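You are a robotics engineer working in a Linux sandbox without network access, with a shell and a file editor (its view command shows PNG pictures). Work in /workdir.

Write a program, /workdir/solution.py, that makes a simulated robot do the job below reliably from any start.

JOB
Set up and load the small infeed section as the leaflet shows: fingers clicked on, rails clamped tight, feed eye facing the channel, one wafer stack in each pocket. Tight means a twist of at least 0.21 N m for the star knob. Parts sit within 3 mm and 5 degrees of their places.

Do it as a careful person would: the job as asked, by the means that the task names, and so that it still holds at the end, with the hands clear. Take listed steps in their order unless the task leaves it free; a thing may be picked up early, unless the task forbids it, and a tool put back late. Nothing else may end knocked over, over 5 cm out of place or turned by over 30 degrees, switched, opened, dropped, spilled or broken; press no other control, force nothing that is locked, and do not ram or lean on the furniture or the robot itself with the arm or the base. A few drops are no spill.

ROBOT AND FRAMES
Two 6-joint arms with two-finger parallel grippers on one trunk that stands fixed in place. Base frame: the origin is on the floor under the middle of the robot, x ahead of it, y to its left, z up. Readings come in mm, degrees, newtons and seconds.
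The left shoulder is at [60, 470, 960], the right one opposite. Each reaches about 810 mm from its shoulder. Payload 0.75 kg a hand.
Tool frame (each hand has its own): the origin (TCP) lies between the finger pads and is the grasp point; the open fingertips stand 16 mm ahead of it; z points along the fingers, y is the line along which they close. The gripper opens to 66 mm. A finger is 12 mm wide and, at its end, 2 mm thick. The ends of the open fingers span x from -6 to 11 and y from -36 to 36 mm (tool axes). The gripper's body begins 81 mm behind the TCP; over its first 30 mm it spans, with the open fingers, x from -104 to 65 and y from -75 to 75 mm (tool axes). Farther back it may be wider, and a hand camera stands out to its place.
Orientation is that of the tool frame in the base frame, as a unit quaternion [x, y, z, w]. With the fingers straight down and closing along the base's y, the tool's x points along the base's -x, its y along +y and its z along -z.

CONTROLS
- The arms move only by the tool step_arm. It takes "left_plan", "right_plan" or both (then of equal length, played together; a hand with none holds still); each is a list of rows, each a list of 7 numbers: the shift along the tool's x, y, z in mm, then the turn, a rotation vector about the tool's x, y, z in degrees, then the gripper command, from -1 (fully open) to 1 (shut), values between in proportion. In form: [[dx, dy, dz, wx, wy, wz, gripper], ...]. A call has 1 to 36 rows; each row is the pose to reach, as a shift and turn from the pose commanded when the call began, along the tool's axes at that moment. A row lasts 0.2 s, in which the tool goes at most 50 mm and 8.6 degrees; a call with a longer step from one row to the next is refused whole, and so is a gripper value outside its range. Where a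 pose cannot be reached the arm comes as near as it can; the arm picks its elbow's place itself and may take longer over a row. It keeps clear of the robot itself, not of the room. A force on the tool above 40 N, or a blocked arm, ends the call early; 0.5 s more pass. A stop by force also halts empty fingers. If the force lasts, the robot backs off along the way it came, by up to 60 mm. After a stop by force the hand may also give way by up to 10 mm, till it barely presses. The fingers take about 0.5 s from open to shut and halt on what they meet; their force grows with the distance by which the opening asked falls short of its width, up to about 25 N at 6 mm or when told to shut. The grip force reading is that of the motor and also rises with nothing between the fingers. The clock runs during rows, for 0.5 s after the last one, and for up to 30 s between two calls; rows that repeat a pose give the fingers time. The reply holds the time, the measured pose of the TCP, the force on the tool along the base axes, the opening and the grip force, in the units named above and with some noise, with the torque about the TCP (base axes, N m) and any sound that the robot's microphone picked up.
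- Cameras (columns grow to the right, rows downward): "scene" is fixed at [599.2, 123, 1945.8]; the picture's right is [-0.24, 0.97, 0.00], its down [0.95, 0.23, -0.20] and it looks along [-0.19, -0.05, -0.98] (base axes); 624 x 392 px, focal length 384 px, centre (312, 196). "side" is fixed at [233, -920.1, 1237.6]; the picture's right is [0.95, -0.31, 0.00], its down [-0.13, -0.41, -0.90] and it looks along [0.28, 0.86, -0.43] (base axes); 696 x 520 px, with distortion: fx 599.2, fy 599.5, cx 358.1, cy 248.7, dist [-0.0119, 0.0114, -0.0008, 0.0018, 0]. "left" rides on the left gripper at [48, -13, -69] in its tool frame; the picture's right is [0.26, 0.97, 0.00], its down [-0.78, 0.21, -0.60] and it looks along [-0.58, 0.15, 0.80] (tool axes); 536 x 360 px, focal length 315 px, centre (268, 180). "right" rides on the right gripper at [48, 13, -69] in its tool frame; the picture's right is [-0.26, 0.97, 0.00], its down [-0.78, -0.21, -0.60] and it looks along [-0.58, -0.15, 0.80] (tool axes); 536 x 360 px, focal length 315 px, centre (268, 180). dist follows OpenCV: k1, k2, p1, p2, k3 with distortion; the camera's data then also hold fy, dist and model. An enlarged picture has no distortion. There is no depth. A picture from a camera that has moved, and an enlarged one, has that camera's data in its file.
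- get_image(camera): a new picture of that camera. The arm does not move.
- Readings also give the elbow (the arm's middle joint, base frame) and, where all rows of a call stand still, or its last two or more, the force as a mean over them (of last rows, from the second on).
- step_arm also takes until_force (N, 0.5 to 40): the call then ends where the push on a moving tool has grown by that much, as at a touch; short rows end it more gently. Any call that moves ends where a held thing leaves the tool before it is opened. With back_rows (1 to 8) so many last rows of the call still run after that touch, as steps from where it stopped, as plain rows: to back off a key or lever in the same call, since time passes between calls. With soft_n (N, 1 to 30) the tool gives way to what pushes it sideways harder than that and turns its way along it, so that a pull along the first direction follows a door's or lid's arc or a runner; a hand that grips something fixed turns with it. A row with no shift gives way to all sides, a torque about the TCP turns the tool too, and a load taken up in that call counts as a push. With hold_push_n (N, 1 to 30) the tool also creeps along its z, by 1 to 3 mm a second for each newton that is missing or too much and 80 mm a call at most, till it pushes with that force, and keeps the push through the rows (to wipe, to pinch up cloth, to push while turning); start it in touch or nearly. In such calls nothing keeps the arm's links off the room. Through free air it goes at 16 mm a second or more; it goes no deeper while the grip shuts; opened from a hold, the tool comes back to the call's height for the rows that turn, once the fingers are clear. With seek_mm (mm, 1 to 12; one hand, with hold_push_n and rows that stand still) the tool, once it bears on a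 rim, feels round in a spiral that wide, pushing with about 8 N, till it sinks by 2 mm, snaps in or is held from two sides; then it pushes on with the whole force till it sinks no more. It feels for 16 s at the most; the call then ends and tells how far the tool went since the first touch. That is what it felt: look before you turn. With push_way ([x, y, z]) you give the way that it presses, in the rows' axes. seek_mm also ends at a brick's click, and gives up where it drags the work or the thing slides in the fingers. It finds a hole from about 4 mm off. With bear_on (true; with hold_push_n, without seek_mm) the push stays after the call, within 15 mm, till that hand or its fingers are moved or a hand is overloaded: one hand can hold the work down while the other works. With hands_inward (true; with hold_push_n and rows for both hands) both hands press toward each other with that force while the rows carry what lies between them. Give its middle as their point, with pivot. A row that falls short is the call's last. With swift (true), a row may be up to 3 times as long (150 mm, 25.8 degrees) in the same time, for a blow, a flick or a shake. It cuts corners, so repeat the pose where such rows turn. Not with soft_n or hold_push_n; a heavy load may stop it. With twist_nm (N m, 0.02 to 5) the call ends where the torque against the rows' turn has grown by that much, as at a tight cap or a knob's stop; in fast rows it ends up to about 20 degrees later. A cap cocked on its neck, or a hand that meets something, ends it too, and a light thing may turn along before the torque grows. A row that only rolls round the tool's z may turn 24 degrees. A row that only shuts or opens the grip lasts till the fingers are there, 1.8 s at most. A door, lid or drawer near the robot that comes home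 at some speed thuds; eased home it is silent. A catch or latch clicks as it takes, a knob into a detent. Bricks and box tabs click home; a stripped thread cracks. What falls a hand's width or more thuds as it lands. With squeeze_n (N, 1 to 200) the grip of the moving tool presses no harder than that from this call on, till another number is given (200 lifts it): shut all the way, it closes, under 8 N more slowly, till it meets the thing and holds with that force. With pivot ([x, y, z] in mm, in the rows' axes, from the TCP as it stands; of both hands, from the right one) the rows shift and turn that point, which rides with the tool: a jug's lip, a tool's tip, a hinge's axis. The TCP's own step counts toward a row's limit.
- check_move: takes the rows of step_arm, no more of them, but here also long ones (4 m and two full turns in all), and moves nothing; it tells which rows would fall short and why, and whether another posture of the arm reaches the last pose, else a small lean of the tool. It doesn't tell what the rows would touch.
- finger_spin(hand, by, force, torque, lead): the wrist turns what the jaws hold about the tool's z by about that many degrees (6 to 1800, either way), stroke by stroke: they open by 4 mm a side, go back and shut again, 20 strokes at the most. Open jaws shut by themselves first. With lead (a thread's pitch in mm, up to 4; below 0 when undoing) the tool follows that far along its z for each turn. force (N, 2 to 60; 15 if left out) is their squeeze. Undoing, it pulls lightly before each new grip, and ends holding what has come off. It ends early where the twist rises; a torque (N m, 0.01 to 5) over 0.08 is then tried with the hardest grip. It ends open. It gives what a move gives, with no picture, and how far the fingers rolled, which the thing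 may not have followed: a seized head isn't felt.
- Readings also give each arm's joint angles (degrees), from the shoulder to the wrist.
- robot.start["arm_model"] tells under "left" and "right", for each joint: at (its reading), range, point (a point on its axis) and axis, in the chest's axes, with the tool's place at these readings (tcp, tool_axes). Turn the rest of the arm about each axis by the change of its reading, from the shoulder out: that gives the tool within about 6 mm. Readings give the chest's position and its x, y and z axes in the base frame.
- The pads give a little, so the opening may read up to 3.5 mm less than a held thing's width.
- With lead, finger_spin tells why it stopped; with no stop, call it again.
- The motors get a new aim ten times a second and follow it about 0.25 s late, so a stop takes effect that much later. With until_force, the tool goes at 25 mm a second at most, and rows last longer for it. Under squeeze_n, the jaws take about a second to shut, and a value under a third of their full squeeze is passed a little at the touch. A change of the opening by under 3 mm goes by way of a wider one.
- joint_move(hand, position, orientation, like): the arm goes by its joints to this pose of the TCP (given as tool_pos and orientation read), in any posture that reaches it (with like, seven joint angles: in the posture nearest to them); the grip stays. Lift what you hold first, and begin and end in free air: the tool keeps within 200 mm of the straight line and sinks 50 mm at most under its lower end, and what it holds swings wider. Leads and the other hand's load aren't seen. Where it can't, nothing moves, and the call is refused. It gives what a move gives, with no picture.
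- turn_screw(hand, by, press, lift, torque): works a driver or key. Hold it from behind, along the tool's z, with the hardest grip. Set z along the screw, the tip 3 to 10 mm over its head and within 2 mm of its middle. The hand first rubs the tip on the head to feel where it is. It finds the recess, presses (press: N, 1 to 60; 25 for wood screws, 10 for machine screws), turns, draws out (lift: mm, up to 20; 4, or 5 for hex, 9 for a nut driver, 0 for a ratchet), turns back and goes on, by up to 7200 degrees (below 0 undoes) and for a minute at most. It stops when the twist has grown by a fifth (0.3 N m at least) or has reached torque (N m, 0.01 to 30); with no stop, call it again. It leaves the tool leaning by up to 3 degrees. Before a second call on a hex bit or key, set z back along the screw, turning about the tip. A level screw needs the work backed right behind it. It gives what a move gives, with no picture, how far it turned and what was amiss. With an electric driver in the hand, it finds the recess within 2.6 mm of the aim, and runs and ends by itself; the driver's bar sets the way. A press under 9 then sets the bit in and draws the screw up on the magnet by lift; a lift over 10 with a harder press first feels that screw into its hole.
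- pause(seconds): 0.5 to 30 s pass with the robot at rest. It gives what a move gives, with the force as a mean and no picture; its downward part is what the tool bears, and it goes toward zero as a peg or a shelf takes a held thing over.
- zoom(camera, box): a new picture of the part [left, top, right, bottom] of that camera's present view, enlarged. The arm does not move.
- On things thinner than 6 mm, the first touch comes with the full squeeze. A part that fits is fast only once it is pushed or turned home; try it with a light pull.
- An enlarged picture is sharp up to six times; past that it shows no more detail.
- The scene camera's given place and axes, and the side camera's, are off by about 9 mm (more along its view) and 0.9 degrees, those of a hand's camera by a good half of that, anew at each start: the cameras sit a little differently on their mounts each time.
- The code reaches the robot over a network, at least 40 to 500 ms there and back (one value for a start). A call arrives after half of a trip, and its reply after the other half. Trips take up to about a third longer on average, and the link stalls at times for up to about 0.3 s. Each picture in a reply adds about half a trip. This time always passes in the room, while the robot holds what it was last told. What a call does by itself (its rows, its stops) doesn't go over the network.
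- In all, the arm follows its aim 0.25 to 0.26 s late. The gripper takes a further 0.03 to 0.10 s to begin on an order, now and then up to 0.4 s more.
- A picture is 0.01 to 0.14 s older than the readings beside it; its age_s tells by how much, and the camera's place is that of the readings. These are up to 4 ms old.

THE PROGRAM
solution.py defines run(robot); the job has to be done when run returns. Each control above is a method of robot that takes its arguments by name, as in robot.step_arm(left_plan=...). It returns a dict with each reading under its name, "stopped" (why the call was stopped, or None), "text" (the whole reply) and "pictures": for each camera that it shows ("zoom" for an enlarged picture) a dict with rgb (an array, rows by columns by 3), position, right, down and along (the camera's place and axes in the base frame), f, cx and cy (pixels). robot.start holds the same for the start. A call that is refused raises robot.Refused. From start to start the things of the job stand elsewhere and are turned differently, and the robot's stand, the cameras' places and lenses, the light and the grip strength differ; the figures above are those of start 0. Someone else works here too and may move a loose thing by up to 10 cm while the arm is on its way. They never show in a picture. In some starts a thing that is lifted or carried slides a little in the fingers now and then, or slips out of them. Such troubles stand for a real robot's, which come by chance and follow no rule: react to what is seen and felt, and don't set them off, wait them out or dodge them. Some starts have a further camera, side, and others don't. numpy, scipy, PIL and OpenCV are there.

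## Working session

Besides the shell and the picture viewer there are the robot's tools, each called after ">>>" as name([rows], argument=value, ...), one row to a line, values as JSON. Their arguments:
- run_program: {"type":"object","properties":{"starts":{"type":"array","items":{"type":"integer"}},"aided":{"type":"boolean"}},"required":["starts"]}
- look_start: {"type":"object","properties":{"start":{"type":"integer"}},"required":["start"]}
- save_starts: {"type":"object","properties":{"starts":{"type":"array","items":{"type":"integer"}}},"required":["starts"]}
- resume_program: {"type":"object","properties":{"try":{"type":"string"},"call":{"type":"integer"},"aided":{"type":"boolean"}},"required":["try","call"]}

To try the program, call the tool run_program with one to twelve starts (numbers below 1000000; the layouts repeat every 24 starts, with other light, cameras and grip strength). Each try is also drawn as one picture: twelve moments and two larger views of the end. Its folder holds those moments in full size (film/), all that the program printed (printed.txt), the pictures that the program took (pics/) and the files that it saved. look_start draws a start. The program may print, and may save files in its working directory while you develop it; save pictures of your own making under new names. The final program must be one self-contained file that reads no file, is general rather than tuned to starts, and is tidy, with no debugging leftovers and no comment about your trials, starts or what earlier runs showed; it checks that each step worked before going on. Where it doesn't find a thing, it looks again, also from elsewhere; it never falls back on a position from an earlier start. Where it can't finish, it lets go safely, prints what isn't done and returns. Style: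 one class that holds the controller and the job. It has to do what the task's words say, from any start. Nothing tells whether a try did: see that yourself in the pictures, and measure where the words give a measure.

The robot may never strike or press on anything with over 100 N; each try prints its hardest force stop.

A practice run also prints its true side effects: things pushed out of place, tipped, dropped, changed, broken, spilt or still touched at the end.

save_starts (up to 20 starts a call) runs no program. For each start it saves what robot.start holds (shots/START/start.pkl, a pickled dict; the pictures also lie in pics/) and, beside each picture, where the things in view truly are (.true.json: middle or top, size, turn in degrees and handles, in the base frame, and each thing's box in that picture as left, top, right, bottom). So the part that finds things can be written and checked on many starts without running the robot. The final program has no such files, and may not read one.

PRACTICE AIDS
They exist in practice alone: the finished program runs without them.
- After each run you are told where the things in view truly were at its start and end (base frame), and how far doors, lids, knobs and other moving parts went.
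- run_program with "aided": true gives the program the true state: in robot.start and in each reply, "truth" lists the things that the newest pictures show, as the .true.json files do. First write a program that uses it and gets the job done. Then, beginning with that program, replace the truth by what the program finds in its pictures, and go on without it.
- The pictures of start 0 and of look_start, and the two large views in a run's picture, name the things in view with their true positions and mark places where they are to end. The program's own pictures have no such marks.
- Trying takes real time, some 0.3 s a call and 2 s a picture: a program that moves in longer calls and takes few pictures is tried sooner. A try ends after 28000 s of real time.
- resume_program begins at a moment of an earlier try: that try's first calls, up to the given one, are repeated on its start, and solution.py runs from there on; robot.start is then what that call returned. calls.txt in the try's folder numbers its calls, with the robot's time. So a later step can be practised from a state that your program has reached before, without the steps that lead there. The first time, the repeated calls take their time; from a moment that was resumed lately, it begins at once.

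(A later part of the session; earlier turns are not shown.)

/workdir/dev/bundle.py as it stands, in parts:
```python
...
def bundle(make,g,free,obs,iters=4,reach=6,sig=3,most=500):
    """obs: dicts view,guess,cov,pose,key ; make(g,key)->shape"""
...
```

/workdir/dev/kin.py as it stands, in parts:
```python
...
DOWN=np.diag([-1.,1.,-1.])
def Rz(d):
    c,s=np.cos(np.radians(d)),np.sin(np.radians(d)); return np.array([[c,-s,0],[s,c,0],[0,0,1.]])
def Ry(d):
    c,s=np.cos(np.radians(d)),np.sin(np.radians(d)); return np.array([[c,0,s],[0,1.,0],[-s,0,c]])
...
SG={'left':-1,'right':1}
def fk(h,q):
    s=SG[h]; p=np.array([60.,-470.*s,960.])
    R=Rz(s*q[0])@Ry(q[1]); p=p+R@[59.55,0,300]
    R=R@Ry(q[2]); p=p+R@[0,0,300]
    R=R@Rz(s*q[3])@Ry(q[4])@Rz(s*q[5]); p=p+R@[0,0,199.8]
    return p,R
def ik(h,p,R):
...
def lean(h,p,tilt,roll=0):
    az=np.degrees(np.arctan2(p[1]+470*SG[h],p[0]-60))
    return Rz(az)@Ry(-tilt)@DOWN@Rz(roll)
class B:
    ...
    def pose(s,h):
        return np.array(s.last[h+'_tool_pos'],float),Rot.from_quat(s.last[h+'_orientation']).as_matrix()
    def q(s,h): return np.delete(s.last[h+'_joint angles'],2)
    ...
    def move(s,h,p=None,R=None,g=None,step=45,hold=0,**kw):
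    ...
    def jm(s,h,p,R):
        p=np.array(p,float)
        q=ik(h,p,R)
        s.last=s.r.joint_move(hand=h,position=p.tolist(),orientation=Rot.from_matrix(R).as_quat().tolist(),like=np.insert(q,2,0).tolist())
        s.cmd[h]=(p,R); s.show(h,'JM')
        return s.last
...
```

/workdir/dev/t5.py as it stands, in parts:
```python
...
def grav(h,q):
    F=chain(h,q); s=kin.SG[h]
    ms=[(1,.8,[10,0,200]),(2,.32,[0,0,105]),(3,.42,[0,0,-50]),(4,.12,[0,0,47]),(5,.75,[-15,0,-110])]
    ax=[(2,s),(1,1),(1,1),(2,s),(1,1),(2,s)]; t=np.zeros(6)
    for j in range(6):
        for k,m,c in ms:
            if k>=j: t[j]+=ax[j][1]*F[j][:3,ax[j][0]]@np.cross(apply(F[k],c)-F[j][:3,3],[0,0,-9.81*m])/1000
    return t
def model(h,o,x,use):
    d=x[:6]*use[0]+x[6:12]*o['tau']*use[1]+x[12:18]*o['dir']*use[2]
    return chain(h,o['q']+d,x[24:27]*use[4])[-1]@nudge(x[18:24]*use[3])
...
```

```bash
cd /workdir
cat dev/kin.py > solution.py; cat >> solution.py <<'EOF'
def run(robot):
    b=B(robot); h='left'; b.quiet=True; out=open('out.txt','w')
    b.jm('right',[300,-400,1000],DOWN)
    def rep(tag):
        p,R=b.cmd[h]; print(tag,b.pose(h)[0]-P,b.q(h)-ik(h,p,R),file=out)
    def path(ps,**kw):
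        p0,R0=b.cmd[h]
        rows=[[*(R0.T@(p-p0)),*Rot.from_matrix(R0.T@R).as_rotvec(degrees=True),-1] for p,R in ps]
        b.last=robot.step_arm(left_plan=np.array(rows).tolist(),**kw); b.cmd[h]=ps[-1]
    for P,R in ((np.array([560,110,860.]),Ry(-45)@DOWN),):
        b.jm(h,P,R); q=ik(h,P,R); print(q,file=out)
        for step in (20,5,1.5):
            for k in range(5):
                b.move(h,P+[0,0,35]); 
                if k==0: rep('up')
                b.move(h,P,step=step); rep(f'down{step}')
        for k in range(4): b.move(h); rep('zero')
        for k in range(5): b.move(h,P+[0,0,.01*(k%2)]); rep('tiny')
        A=np.array([.4,1.7,.9,.9,.9,.6])
        for n,m in ((8,1),(8,2)):
          for k in range(4):
            b.move(h,P+np.random.randn(3)*[10,10,8])
            path([fk(h,q+A*(1-i/n)*(-1)**i) for i in range(n+1) for _ in range(m)]); rep(f'dither{n},{m}')
        b.move(h,P+[0,0,50]); b.move(h,P+[0,0,20]); P0=P
        for k in range(14):
            P=P0+[0,0,20-1.5*k]; b.move(h,P); rep('stepdown')
        for k in range(14):
            P=P0+[.7*k,0,0]; b.move(h,P); rep('stepx')
        for k in range(3):
            b.last=robot.pause(seconds=5); rep('pause')
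    out.close()
EOF
```

```text
(no output)
```

>>> run_program(starts=[0])

```text
start 0: the program crashed; ended at 69 s after 43 calls; force stops 0; side effects: none; picture: runs/008_start0/film.png
truly, at the start (base frame, mm): short guide rail middle [377.0, -34.0, 749.0], turned -94.0 degrees; short guide rail middle [459.0, 10.0, 749.0], turned -90.0 degrees; small wafer stack middle [578.0, -315.0, 764.0], turned -43.0 degrees; small wafer stack middle [478.0, -369.0, 764.0], turned 111.0 degrees; small wafer stack middle [448.0, -478.0, 764.0], turned -47.0 degrees; small wafer stack middle [405.0, -347.0, 764.0], turned -89.0 degrees; small wafer stack middle [774.0, -312.0, 764.0], turned -152.0 degrees; small wafer stack middle [673.0, -373.0, 764.0], turned -14.0 degrees; pusher finger middle [655.0, 353.0, 764.0], turned -80.0 degrees; pusher finger middle [517.0, 495.0, 764.0], turned 12.0 degrees; pusher finger middle [747.0, 413.0, 764.0], turned 25.0 degrees; pusher finger middle [694.0, 295.0, 764.0], turned 61.0 degrees; pusher finger middle [378.0, 474.0, 764.0], turned -145.0 degrees; pusher finger middle [387.0, 337.0, 764.0], turned 129.0 degrees; pusher finger middle [520.0, 16.0, 764.0], turned 68.0 degrees; star knob middle [373.0, 389.0, 753.0], turned 138.0 degrees
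truly, at the end (base frame, mm): short guide rail middle [377.0, -34.0, 749.0], turned -94.0 degrees; short guide rail middle [459.0, 10.0, 749.0], turned -90.0 degrees; small wafer stack middle [578.0, -315.0, 764.0], turned -43.0 degrees; small wafer stack middle [478.0, -369.0, 764.0], turned 111.0 degrees; small wafer stack middle [448.0, -478.0, 764.0], turned -47.0 degrees; small wafer stack middle [405.0, -347.0, 764.0], turned -89.0 degrees; small wafer stack middle [774.0, -312.0, 764.0], turned -152.0 degrees; small wafer stack middle [673.0, -373.0, 764.0], turned -14.0 degrees; pusher finger middle [655.0, 353.0, 764.0], turned -80.0 degrees; pusher finger middle [517.0, 495.0, 764.0], turned 12.0 degrees; pusher finger middle [747.0, 413.0, 764.0], turned 25.0 degrees; pusher finger middle [694.0, 295.0, 764.0], turned 61.0 degrees; pusher finger middle [378.0, 474.0, 764.0], turned -145.0 degrees; pusher finger middle [387.0, 337.0, 764.0], turned 129.0 degrees; pusher finger middle [520.0, 16.0, 764.0], turned 68.0 degrees; star knob middle [373.0, 389.0, 753.0], turned 138.0 degrees
Traceback (most recent call last):
  File "solution.py", line 109, in run
    path([fk(h,q+A*(1-i/n)*(-1)**i) for i in range(n+1) for _ in range(m)]); rep(f'dither{n},{m}')
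    ~~~~^^^^^^^^^^^^^^^^^^^^^^^^^^^^^^^^^^^^^^^^^^^^^^^^^^^^^^^^^^^^^^^^^^^
  File "solution.py", line 95, in path
    b.last=robot.step_arm(left_plan=np.array(rows).tolist(),**kw); b.cmd[h]=ps[-1]
           ~~~~~~~~~~~~~~^^^^^^^^^^^^^^^^^^^^^^^^^^^^^^^^^^^^^^^^
Refused: row 2 steps farther than a row can; nothing moved
```

```bash
cd /workdir; R=$(ls -d runs/* | tail -1); cat $R/out.txt
```

```text
[ 45.1   41.79  76.61 -52.48  39.16  80.64]
up [-5.2  6.2 -1.7] [-0.2   2.8   1.11 -0.06 -0.7   0.12]
down20 [ 0.4  2.  -4. ] [-0.3   0.41 -0.11  0.68 -0.06 -0.74]
down20 [-1.   2.4 -4.2] [-0.1   0.11  0.39  0.28 -0.06 -0.24]
down20 [-0.7  2.4 -4.6] [-0.1   0.21  0.19  0.38  0.04 -0.14]
down20 [-2.2  3.3 -3.8] [-0.1  -0.09  0.79  0.18 -0.06  0.16]
down20 [-3.1  2.7 -5.9] [-0.    0.21  0.39  0.68  0.44 -0.44]
up [-6.1  4.5 -1.3] [-0.    2.9   0.91 -0.06 -0.3   0.22]
down5 [-1.   1.2 -5.2] [-0.    0.41 -0.01  0.38  0.04 -0.24]
down5 [-1.   1.6 -4.2] [-0.    0.31  0.09  0.48  0.24 -0.24]
down5 [-0.9  0.7 -4.4] [-0.    0.41 -0.11  0.58  0.14 -0.54]
down5 [-0.9  0.8 -3.4] [-0.    0.31 -0.11  0.68  0.24 -0.54]
down5 [-1.2  1.2 -2.9] [-0.    0.11  0.09  0.58  0.24 -0.54]
up [-3.6  3.9  0.2] [-0.1   3.1   0.21  0.44 -0.3  -0.68]
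down1.5 [-1.1  2.4 -5.4] [-0.1   0.41  0.09  0.48  0.14 -0.44]
down1.5 [-1.4  1.5 -3. ] [-0.    0.11  0.19  0.48  0.14 -0.34]
down1.5 [-2.   1.9 -6.7] [-0.    0.41  0.29  0.38  0.04 -0.34]
down1.5 [-1.4  1.4 -4.4] [-0.    0.21  0.19  0.38  0.14 -0.34]
down1.5 [-1.4  1.5 -4.6] [-0.    0.31  0.09  0.48  0.24 -0.34]
zero [-1.5  1.5 -5.7] [-0.    0.41  0.09  0.48  0.24 -0.34]
zero [-1.6  1.6 -6. ] [-0.    0.41  0.09  0.48  0.14 -0.34]
zero [-1.7  1.5 -6.5] [-0.    0.41  0.19  0.48  0.14 -0.34]
zero [-1.8  1.6 -6.8] [-0.    0.41  0.19  0.48  0.14 -0.34]
tiny [-1.9  1.7 -7. ] [-0.    0.51  0.19  0.48  0.14 -0.34]
tiny [-1.9  1.8 -7.3] [-0.    0.51  0.19  0.48  0.14 -0.34]
tiny [-2.   1.8 -7.5] [-0.    0.51  0.19  0.48  0.14 -0.34]
tiny [-2.   1.9 -7.7] [-0.    0.51  0.29  0.48  0.14 -0.34]
tiny [-2.1  1.9 -8. ] [-0.    0.51  0.29  0.48  0.14 -0.34]
```

```bash
cd /workdir; cat dev/kin.py > solution.py; cat >> solution.py <<'EOF'
def run(robot):
    b=B(robot); b.quiet=True; data=[]
    rng=np.random.default_rng(1)
    for h in SG: b.jm(h,*fk(h,[0,-15,100,0,90,0]))
    def path(qs,**kw):
        plans={}
        for h in SG:
            p0,R0=b.cmd[h]; ps=[fk(h,q) for q in qs]
            plans[h+'_plan']=np.array([[*(R0.T@(p-p0)),*Rot.from_matrix(R0.T@R).as_rotvec(degrees=True),-1] for p,R in ps]).tolist(); b.cmd[h]=ps[-1]
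        b.last=robot.step_arm(**plans,**kw)
        if b.last['stopped'] or 'out of reach' in b.last['text']: print(b.last['text'][-400:])
    cur=np.array([0,-15,100,0,90,0.]); n=0
    while n<16:
        p=np.array([rng.uniform(270,640),rng.uniform(200,500),rng.uniform(880,930)])
        R=Rz(rng.uniform(-40,40))@lean('left',p,rng.uniform(0,50),rng.uniform(-60,60)); q=ik('left',p,R)
        if q is None or q[2]<28 or abs(q[3])>70 or not 25<q[4]<115 or np.hypot(*(p-200*R[:,2]-[60,470,0])[:2])<220: continue
        n+=1
        s=rng.choice([-1,1],6)
        for sg in (s,-s):
            q0=q-sg*[2,4.5,3,3,3,3]*np.array([1,1,1,1,1,1]); q1=q-[0,2,0,0,0,0]; q0=q0-[0,2,0,0,0,0]
            m=int(max(abs(q0-cur)*[3,3.3,2.5,1.5,1.5,1.5])/8)+2; m=min(m,36)
            path(list(np.linspace(cur,q0,m+1)[1:])); before={h:b.q(h) for h in SG}
            path(list(np.linspace(q0,q1,11)[1:])); cur=q1
            for h in SG: data.append((h,q1,before[h],b.q(h),sg,b.last[h+'_force']))
    pickle.dump(data,open('data.pkl','wb'))
EOF
```

```text
(no output)
```

>>> run_program(starts=[0,5,9])

```text
start 0: the program crashed; ended at 166 s after 63 calls; force stops 0; side effects: none; picture: runs/009_start0/film.png
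truly, at the start (base frame, mm): short guide rail middle [377.0, -34.0, 749.0], turned -94.0 degrees; short guide rail middle [459.0, 10.0, 749.0], turned -90.0 degrees; small wafer stack middle [578.0, -315.0, 764.0], turned -43.0 degrees; small wafer stack middle [478.0, -369.0, 764.0], turned 111.0 degrees; small wafer stack middle [448.0, -478.0, 764.0], turned -47.0 degrees; small wafer stack middle [405.0, -347.0, 764.0], turned -89.0 degrees; small wafer stack middle [774.0, -312.0, 764.0], turned -152.0 degrees; small wafer stack middle [673.0, -373.0, 764.0], turned -14.0 degrees; pusher finger middle [655.0, 353.0, 764.0], turned -80.0 degrees; pusher finger middle [517.0, 495.0, 764.0], turned 12.0 degrees; pusher finger middle [747.0, 413.0, 764.0], turned 25.0 degrees; pusher finger middle [694.0, 295.0, 764.0], turned 61.0 degrees; pusher finger middle [378.0, 474.0, 764.0], turned -145.0 degrees; pusher finger middle [387.0, 337.0, 764.0], turned 129.0 degrees; pusher finger middle [520.0, 16.0, 764.0], turned 68.0 degrees; star knob middle [373.0, 389.0, 753.0], turned 138.0 degrees
truly, at the end (base frame, mm): short guide rail middle [377.0, -34.0, 749.0], turned -94.0 degrees; short guide rail middle [459.0, 10.0, 749.0], turned -90.0 degrees; small wafer stack middle [578.0, -315.0, 764.0], turned -43.0 degrees; small wafer stack middle [478.0, -369.0, 764.0], turned 111.0 degrees; small wafer stack middle [448.0, -478.0, 764.0], turned -47.0 degrees; small wafer stack middle [405.0, -347.0, 764.0], turned -89.0 degrees; small wafer stack middle [774.0, -312.0, 764.0], turned -152.0 degrees; small wafer stack middle [673.0, -373.0, 764.0], turned -14.0 degrees; pusher finger middle [655.0, 353.0, 764.0], turned -80.0 degrees; pusher finger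 middle [517.0, 495.0, 764.0], turned 12.0 degrees; pusher finger middle [747.0, 413.0, 764.0], turned 25.0 degrees; pusher finger middle [694.0, 295.0, 764.0], turned 61.0 degrees; pusher finger middle [378.0, 474.0, 764.0], turned -145.0 degrees; pusher finger middle [387.0, 337.0, 764.0], turned 129.0 degrees; pusher finger middle [520.0, 16.0, 764.0], turned 68.0 degrees; star knob middle [373.0, 389.0, 753.0], turned 138.0 degrees
Traceback (most recent call last):
  File "solution.py", line 108, in run
    path(list(np.linspace(cur,q0,m+1)[1:])); before={h:b.q(h) for h in SG}
    ~~~~^^^^^^^^^^^^^^^^^^^^^^^^^^^^^^^^^^^
  File "solution.py", line 96, in path
    b.last=robot.step_arm(**plans,**kw)
           ~~~~~~~~~~~~~~^^^^^^^^^^^^^^
Refused: row 11 steps farther than a row can; nothing moved

start 5: the program crashed; ended at 158 s after 63 calls; force stops 0; side effects: none; picture: runs/009_start5/film.png
truly, at the start (base frame, mm): short guide rail middle [384.0, 113.0, 749.0], turned -94.0 degrees; short guide rail middle [459.0, 26.0, 749.0], turned -90.0 degrees; small wafer stack middle [642.0, -402.0, 764.0], turned -106.0 degrees; small wafer stack middle [435.0, -324.0, 764.0], turned 44.0 degrees; small wafer stack middle [567.0, -386.0, 764.0], turned 101.0 degrees; small wafer stack middle [450.0, -433.0, 764.0], turned -36.0 degrees; small wafer stack middle [661.0, -283.0, 764.0], turned 5.0 degrees; small wafer stack middle [525.0, -306.0, 764.0], turned 22.0 degrees; pusher finger middle [463.0, 351.0, 764.0], turned -135.0 degrees; pusher finger middle [588.0, 349.0, 764.0], turned -114.0 degrees; pusher finger middle [521.0, 311.0, 764.0], turned 49.0 degrees; pusher finger middle [419.0, 410.0, 764.0], turned 26.0 degrees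; pusher finger middle [494.0, 401.0, 764.0], turned 97.0 degrees; pusher finger middle [745.0, 331.0, 764.0], turned 59.0 degrees; pusher finger middle [517.0, 165.0, 764.0], turned 135.0 degrees; star knob middle [639.0, 397.0, 753.0], turned -117.0 degrees
truly, at the end (base frame, mm): short guide rail middle [384.0, 113.0, 749.0], turned -94.0 degrees; short guide rail middle [459.0, 26.0, 749.0], turned -90.0 degrees; small wafer stack middle [642.0, -402.0, 764.0], turned -106.0 degrees; small wafer stack middle [435.0, -324.0, 764.0], turned 44.0 degrees; small wafer stack middle [567.0, -386.0, 764.0], turned 101.0 degrees; small wafer stack middle [450.0, -433.0, 764.0], turned -36.0 degrees; small wafer stack middle [661.0, -283.0, 764.0], turned 5.0 degrees; small wafer stack middle [525.0, -306.0, 764.0], turned 22.0 degrees; pusher finger middle [463.0, 351.0, 764.0], turned -135.0 degrees; pusher finger middle [588.0, 349.0, 764.0], turned -114.0 degrees; pusher finger middle [521.0, 311.0, 764.0], turned 49.0 degrees; pusher finger middle [419.0, 410.0, 764.0], turned 26.0 degrees; pusher finger middle [494.0, 401.0, 764.0], turned 97.0 degrees; pusher finger middle [745.0, 331.0, 764.0], turned 59.0 degrees; pusher finger middle [517.0, 165.0, 764.0], turned 135.0 degrees; star knob middle [639.0, 397.0, 753.0], turned -117.0 degrees
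Traceback (most recent call last):
  File "solution.py", line 108, in run
    path(list(np.linspace(cur,q0,m+1)[1:])); before={h:b.q(h) for h in SG}
    ~~~~^^^^^^^^^^^^^^^^^^^^^^^^^^^^^^^^^^^
  File "solution.py", line 96, in path
    b.last=robot.step_arm(**plans,**kw)
           ~~~~~~~~~~~~~~^^^^^^^^^^^^^^
Refused: row 11 steps farther than a row can; nothing moved

start 9: the program crashed; ended at 174 s after 63 calls; force stops 0; side effects: none; picture: runs/009_start9/film.png
truly, at the start (base frame, mm): short guide rail middle [344.0, -28.0, 749.0], turned -91.0 degrees; short guide rail middle [410.0, -113.0, 749.0], turned -89.0 degrees; small wafer stack middle [316.0, -332.0, 764.0], turned -179.0 degrees; small wafer stack middle [373.0, -449.0, 764.0], turned -166.0 degrees; small wafer stack middle [672.0, -443.0, 764.0], turned -103.0 degrees; small wafer stack middle [555.0, -418.0, 764.0], turned -142.0 degrees; small wafer stack middle [724.0, -254.0, 764.0], turned 164.0 degrees; small wafer stack middle [646.0, -359.0, 764.0], turned -76.0 degrees; pusher finger middle [414.0, 513.0, 764.0], turned 100.0 degrees; pusher finger middle [414.0, 324.0, 764.0], turned 86.0 degrees; pusher finger middle [366.0, 492.0, 764.0], turned 94.0 degrees; pusher finger middle [669.0, 330.0, 764.0], turned 115.0 degrees; pusher finger middle [340.0, 289.0, 764.0], turned -40.0 degrees; pusher finger middle [399.0, 406.0, 764.0], turned -166.0 degrees; pusher finger middle [637.0, 128.0, 765.0], turned -90.0 degrees; star knob middle [702.0, 443.0, 753.0], turned -116.0 degrees
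truly, at the end (base frame, mm): short guide rail middle [344.0, -28.0, 749.0], turned -91.0 degrees; short guide rail middle [410.0, -113.0, 749.0], turned -89.0 degrees; small wafer stack middle [316.0, -332.0, 764.0], turned -179.0 degrees; small wafer stack middle [373.0, -449.0, 764.0], turned -166.0 degrees; small wafer stack middle [672.0, -443.0, 764.0], turned -103.0 degrees; small wafer stack middle [555.0, -418.0, 764.0], turned -142.0 degrees; small wafer stack middle [724.0, -254.0, 764.0], turned 164.0 degrees; small wafer stack middle [646.0, -359.0, 764.0], turned -76.0 degrees; pusher finger middle [414.0, 513.0, 764.0], turned 100.0 degrees; pusher finger middle [414.0, 324.0, 764.0], turned 86.0 degrees; pusher finger middle [366.0, 492.0, 764.0], turned 94.0 degrees; pusher finger middle [669.0, 330.0, 764.0], turned 115.0 degrees; pusher finger middle [340.0, 289.0, 764.0], turned -40.0 degrees; pusher finger middle [399.0, 406.0, 764.0], turned -166.0 degrees; pusher finger middle [637.0, 128.0, 765.0], turned -90.0 degrees; star knob middle [702.0, 443.0, 753.0], turned -116.0 degrees
Traceback (most recent call last):
  File "solution.py", line 108, in run
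    path(list(np.linspace(cur,q0,m+1)[1:])); before={h:b.q(h) for h in SG}
    ~~~~^^^^^^^^^^^^^^^^^^^^^^^^^^^^^^^^^^^
  File "solution.py", line 96, in path
    b.last=robot.step_arm(**plans,**kw)
           ~~~~~~~~~~~~~~^^^^^^^^^^^^^^
Refused: row 11 steps farther than a row can; nothing moved
```

```bash
cd /workdir; cat > dev/t6.py <<'EOF'
src=open('dev/t5.py').read(); exec(src[:src.index('def model')])
import glob
for f in sorted(glob.glob('runs/009_*/data.pkl')):
    D=pickle.load(open(f,'rb'))
    for h in('left','right'):
        E=[d for d in D if d[0]==h]; tau=np.array([grav(h,d[3]) for d in E]); dq=np.array([d[3]-d[1] for d in E]); s=np.array([d[4] for d in E]); mv=np.array([abs(d[3]-d[2]) for d in E])
        o=[]
        for j in range(6):
            m=mv[:,j]>.5; A=np.c_[tau[:,j],-s[:,j],-s[:,j]*abs(tau[:,j])][m]
            c=np.linalg.solve(A.T@A+1e-2*np.eye(3),A.T@dq[m,j]); o.append('%s %.2f'%(np.array2string(c,precision=3),np.std(A@c-dq[m,j])))
        print(f[5:15],h[0],' | '.join(o))
print(tau.min(0),tau.max(0))
for j in(1,2):
    for sg in(-1,1):
        m=s[:,j]==sg; k=np.argsort(tau[m,j]); print(j,sg,tau[m,j][k].round(1)); print('    ',dq[m,j][k])
EOF
python3 dev/t6.py
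```

```text
Traceback (most recent call last):
  File "/workdir/dev/t6.py", line 12, in <module>
    print(tau.min(0),tau.max(0))
          ^^^
NameError: name 'tau' is not defined
```

```bash
cd /workdir && ls -la . src dev runs | head -100 && cat src/a_geometry.py
```

```text
.:
total 52
drwxr-xr-x  9 agent agent 4096 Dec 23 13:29 .
drwxr-xr-x 22 root  root  4096 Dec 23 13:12 ..
drwxr-xr-x  2 agent agent 4096 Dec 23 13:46 dev
drwxr-xr-x  2 agent agent 4096 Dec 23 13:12 pics
drwxr-xr-x 15 agent agent 4096 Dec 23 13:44 runs
drwxr-xr-x 22 agent agent 4096 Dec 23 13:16 shots
-rw-r--r--  1 agent agent 5916 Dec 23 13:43 solution.py
drwxr-xr-x  2 agent agent 4096 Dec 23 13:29 src
drwxr-xr-x  3 agent agent 4096 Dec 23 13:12 start0
drwxr-xr-x  2 agent agent 4096 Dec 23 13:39 tmp
-rw-r--r--  1 agent agent  811 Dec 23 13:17 tools_m.py

dev:
total 56
drwxr-xr-x 2 agent agent 4096 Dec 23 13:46 .
drwxr-xr-x 9 agent agent 4096 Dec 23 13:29 ..
-rw-r--r-- 1 agent agent 2011 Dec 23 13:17 base0.py
-rw-r--r-- 1 agent agent 2456 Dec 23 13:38 bed0.py
-rw-r--r-- 1 agent agent 2402 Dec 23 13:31 bundle.py
-rw-r--r-- 1 agent agent 4484 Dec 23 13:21 kin.py
-rw-r--r-- 1 agent agent 1052 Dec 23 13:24 rough.py
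-rw-r--r-- 1 agent agent 1276 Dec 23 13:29 t1.py
-rw-r--r-- 1 agent agent  835 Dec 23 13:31 t2.py
-rw-r--r-- 1 agent agent 2906 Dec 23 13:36 t3.py
-rw-r--r-- 1 agent agent 1177 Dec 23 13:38 t4.py
-rw-r--r-- 1 agent agent 2368 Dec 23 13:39 t5.py
-rw-r--r-- 1 agent agent  844 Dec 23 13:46 t6.py

runs:
total 60
drwxr-xr-x 15 agent agent 4096 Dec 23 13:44 .
drwxr-xr-x  9 agent agent 4096 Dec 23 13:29 ..
drwxr-xr-x  4 agent agent 4096 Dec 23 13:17 002_start0
drwxr-xr-x  4 agent agent 4096 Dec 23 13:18 003_start0
drwxr-xr-x  4 agent agent 4096 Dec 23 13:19 004_start0
drwxr-xr-x  4 agent agent 4096 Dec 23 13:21 005_start0
drwxr-xr-x  4 agent agent 4096 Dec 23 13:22 006_start0
drwxr-xr-x  4 agent agent 4096 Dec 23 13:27 007_start0
drwxr-xr-x  4 agent agent 4096 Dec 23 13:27 007_start12
drwxr-xr-x  4 agent agent 4096 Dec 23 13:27 007_start15
drwxr-xr-x  4 agent agent 4096 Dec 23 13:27 007_start6
drwxr-xr-x  4 agent agent 4096 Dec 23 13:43 008_start0
drwxr-xr-x  4 agent agent 4096 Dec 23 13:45 009_start0
drwxr-xr-x  4 agent agent 4096 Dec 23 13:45 009_start5
drwxr-xr-x  4 agent agent 4096 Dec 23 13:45 009_start9

src:
total 28
drwxr-xr-x 2 agent agent  4096 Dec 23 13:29 .
drwxr-xr-x 9 agent agent  4096 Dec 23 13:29 ..
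-rw-r--r-- 1 agent agent  4911 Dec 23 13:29 a_geometry.py
-rw-r--r-- 1 agent agent 10632 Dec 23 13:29 c_vision.py
"""Sets up and loads the small infeed section with two soft arms and their hand cameras.

Lengths are in mm and angles in degrees. A pose is a 4 x 4 matrix; a small change of a pose is a
6-vector (shift, rotation vector) in that pose's own axes.
"""
import itertools
from types import SimpleNamespace

import cv2
import numpy as np
from scipy.spatial import ConvexHull
from scipy.spatial.transform import Rotation

RAD = np.pi / 180
UP = np.array([0.0, 0.0, 1.0])


# ---------------------------------------------------------------------------- poses

def unit(v):
    return v / np.maximum(np.linalg.norm(v, axis=-1, keepdims=True), 1e-9)


def wrap(angle, period=360.0):
    return (angle + period / 2) % period - period / 2


def shift(x=0.0, y=0.0, z=0.0):
    pose = np.eye(4)
    pose[:3, 3] = x, y, z
    return pose


def turn(axis, angle):
    i, j = {"x": (1, 2), "y": (2, 0), "z": (0, 1)}[axis]
    pose = np.eye(4)
    pose[i, i] = pose[j, j] = np.cos(angle * RAD)
    pose[j, i] = np.sin(angle * RAD)
    pose[i, j] = -pose[j, i]
    return pose


def pose_of(position, axes):
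    pose = shift(*position)
    pose[:3, :3] = axes[:3, :3]
    return pose


def inverse(pose):
    return pose_of(-pose[:3, :3].T @ pose[:3, 3], pose.T)


def apply(pose, points):
    return np.asarray(points, float) @ pose[:3, :3].T + pose[:3, 3]


def nudge(change):
    """The pose that a 6-vector stands for."""
    change = np.asarray(change, float)
    return pose_of(change[:3], cv2.Rodrigues(change[3:] * RAD)[0])


def between(start, end):
    """The 6-vector that leads from one pose to another."""
    step = inverse(start) @ end
    return np.r_[step[:3, 3], Rotation.from_matrix(step[:3, :3]).as_rotvec() / RAD]


def adjoint(pose):
    """Maps a small change in the axes of `pose` to the same change in its parent's axes."""
    matrix = np.zeros((6, 6))
    matrix[:3, :3] = matrix[3:, 3:] = pose[:3, :3]
    matrix[:3, 3:] = np.cross(pose[:3, 3], pose[:3, :3].T).T * RAD
    return matrix


def spread(mm, degrees, about=None):
    """Covariance of a pose; `about` is the frame, seen from that pose, in which it is given."""
    cov = np.diag(np.r_[np.broadcast_to(mm, 3), np.broadcast_to(degrees, 3)] ** 2.0)
    return cov if about is None else adjoint(about) @ cov @ adjoint(about).T


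def heading(vector):
    return np.arctan2(vector[1], vector[0]) / RAD


def angle_between(a, b):
    return np.arccos(np.clip(unit(a) @ unit(b), -1, 1)) / RAD


# ---------------------------------------------------------------------------- shapes

def box(x, y, z):
    """Corners of a box; each side is a (low, high) pair or a half length."""
    spans = [(-side, side) if np.isscalar(side) else side for side in (x, y, z)]
    return np.array(list(itertools.product(*spans)), float)


def ring(radius, z, centre=(0, 0), count=24):
    angles = np.arange(count) * 2 * np.pi / count
    return np.c_[centre[0] + radius * np.cos(angles), centre[1] + radius * np.sin(angles), np.full(count, z)]


def drum(radius, low, high, centre=(0, 0), count=24):
    return np.r_[ring(radius, low, centre, count), ring(radius, high, centre, count)]


def solid(corners, bevel=0.0, creases=True, drawn=True):
    """A convex body. An edge is a row: both ends, both faces' normals, bevel, 1 if it shows as a crease."""
    hull = ConvexHull(corners)
    edges = []
    for face, others in enumerate(hull.neighbors if drawn else []):
        for corner, other in enumerate(others):
            normals = hull.equations[[face, other], :3]
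            fold = angle_between(*normals)
            if other > face and fold > 1:
                ends = corners[np.delete(hull.simplices[face], corner)]
                edges.append(np.r_[ends.ravel(), normals.ravel(), bevel, creases and fold > 40])
    return SimpleNamespace(edges=np.reshape(edges, (-1, 14)), corners=[corners],
                           planes=[np.unique(hull.equations.round(5), axis=0)])


def outline(points, normal, closed=True):
    """A line that shows on a face with this normal."""
    pairs = zip(points, np.roll(points, -1, 0) if closed else points[1:])
    return SimpleNamespace(edges=np.array([np.r_[a, b, normal, normal, 0, 1] for a, b in pairs]), corners=[], planes=[])


def rectangle(x, y, z):
    return box(x, y, (z, z))[[0, 2, 6, 4]]


def joined(*shapes):
    return SimpleNamespace(edges=np.concatenate([s.edges for s in shapes]),
                           corners=[c for s in shapes for c in s.corners],
                           planes=[p for s in shapes for p in s.planes])


def placed(shape, pose):
    edges, axes = shape.edges.copy(), pose[:3, :3]
    edges[:, :12] = (edges[:, :12].reshape(-1, 3) @ axes.T).reshape(-1, 12)
    edges[:, :6] += np.tile(pose[:3, 3], 2)
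    return SimpleNamespace(edges=edges, corners=[apply(pose, c) for c in shape.corners],
                           planes=[p @ inverse(pose) for p in shape.planes])
```

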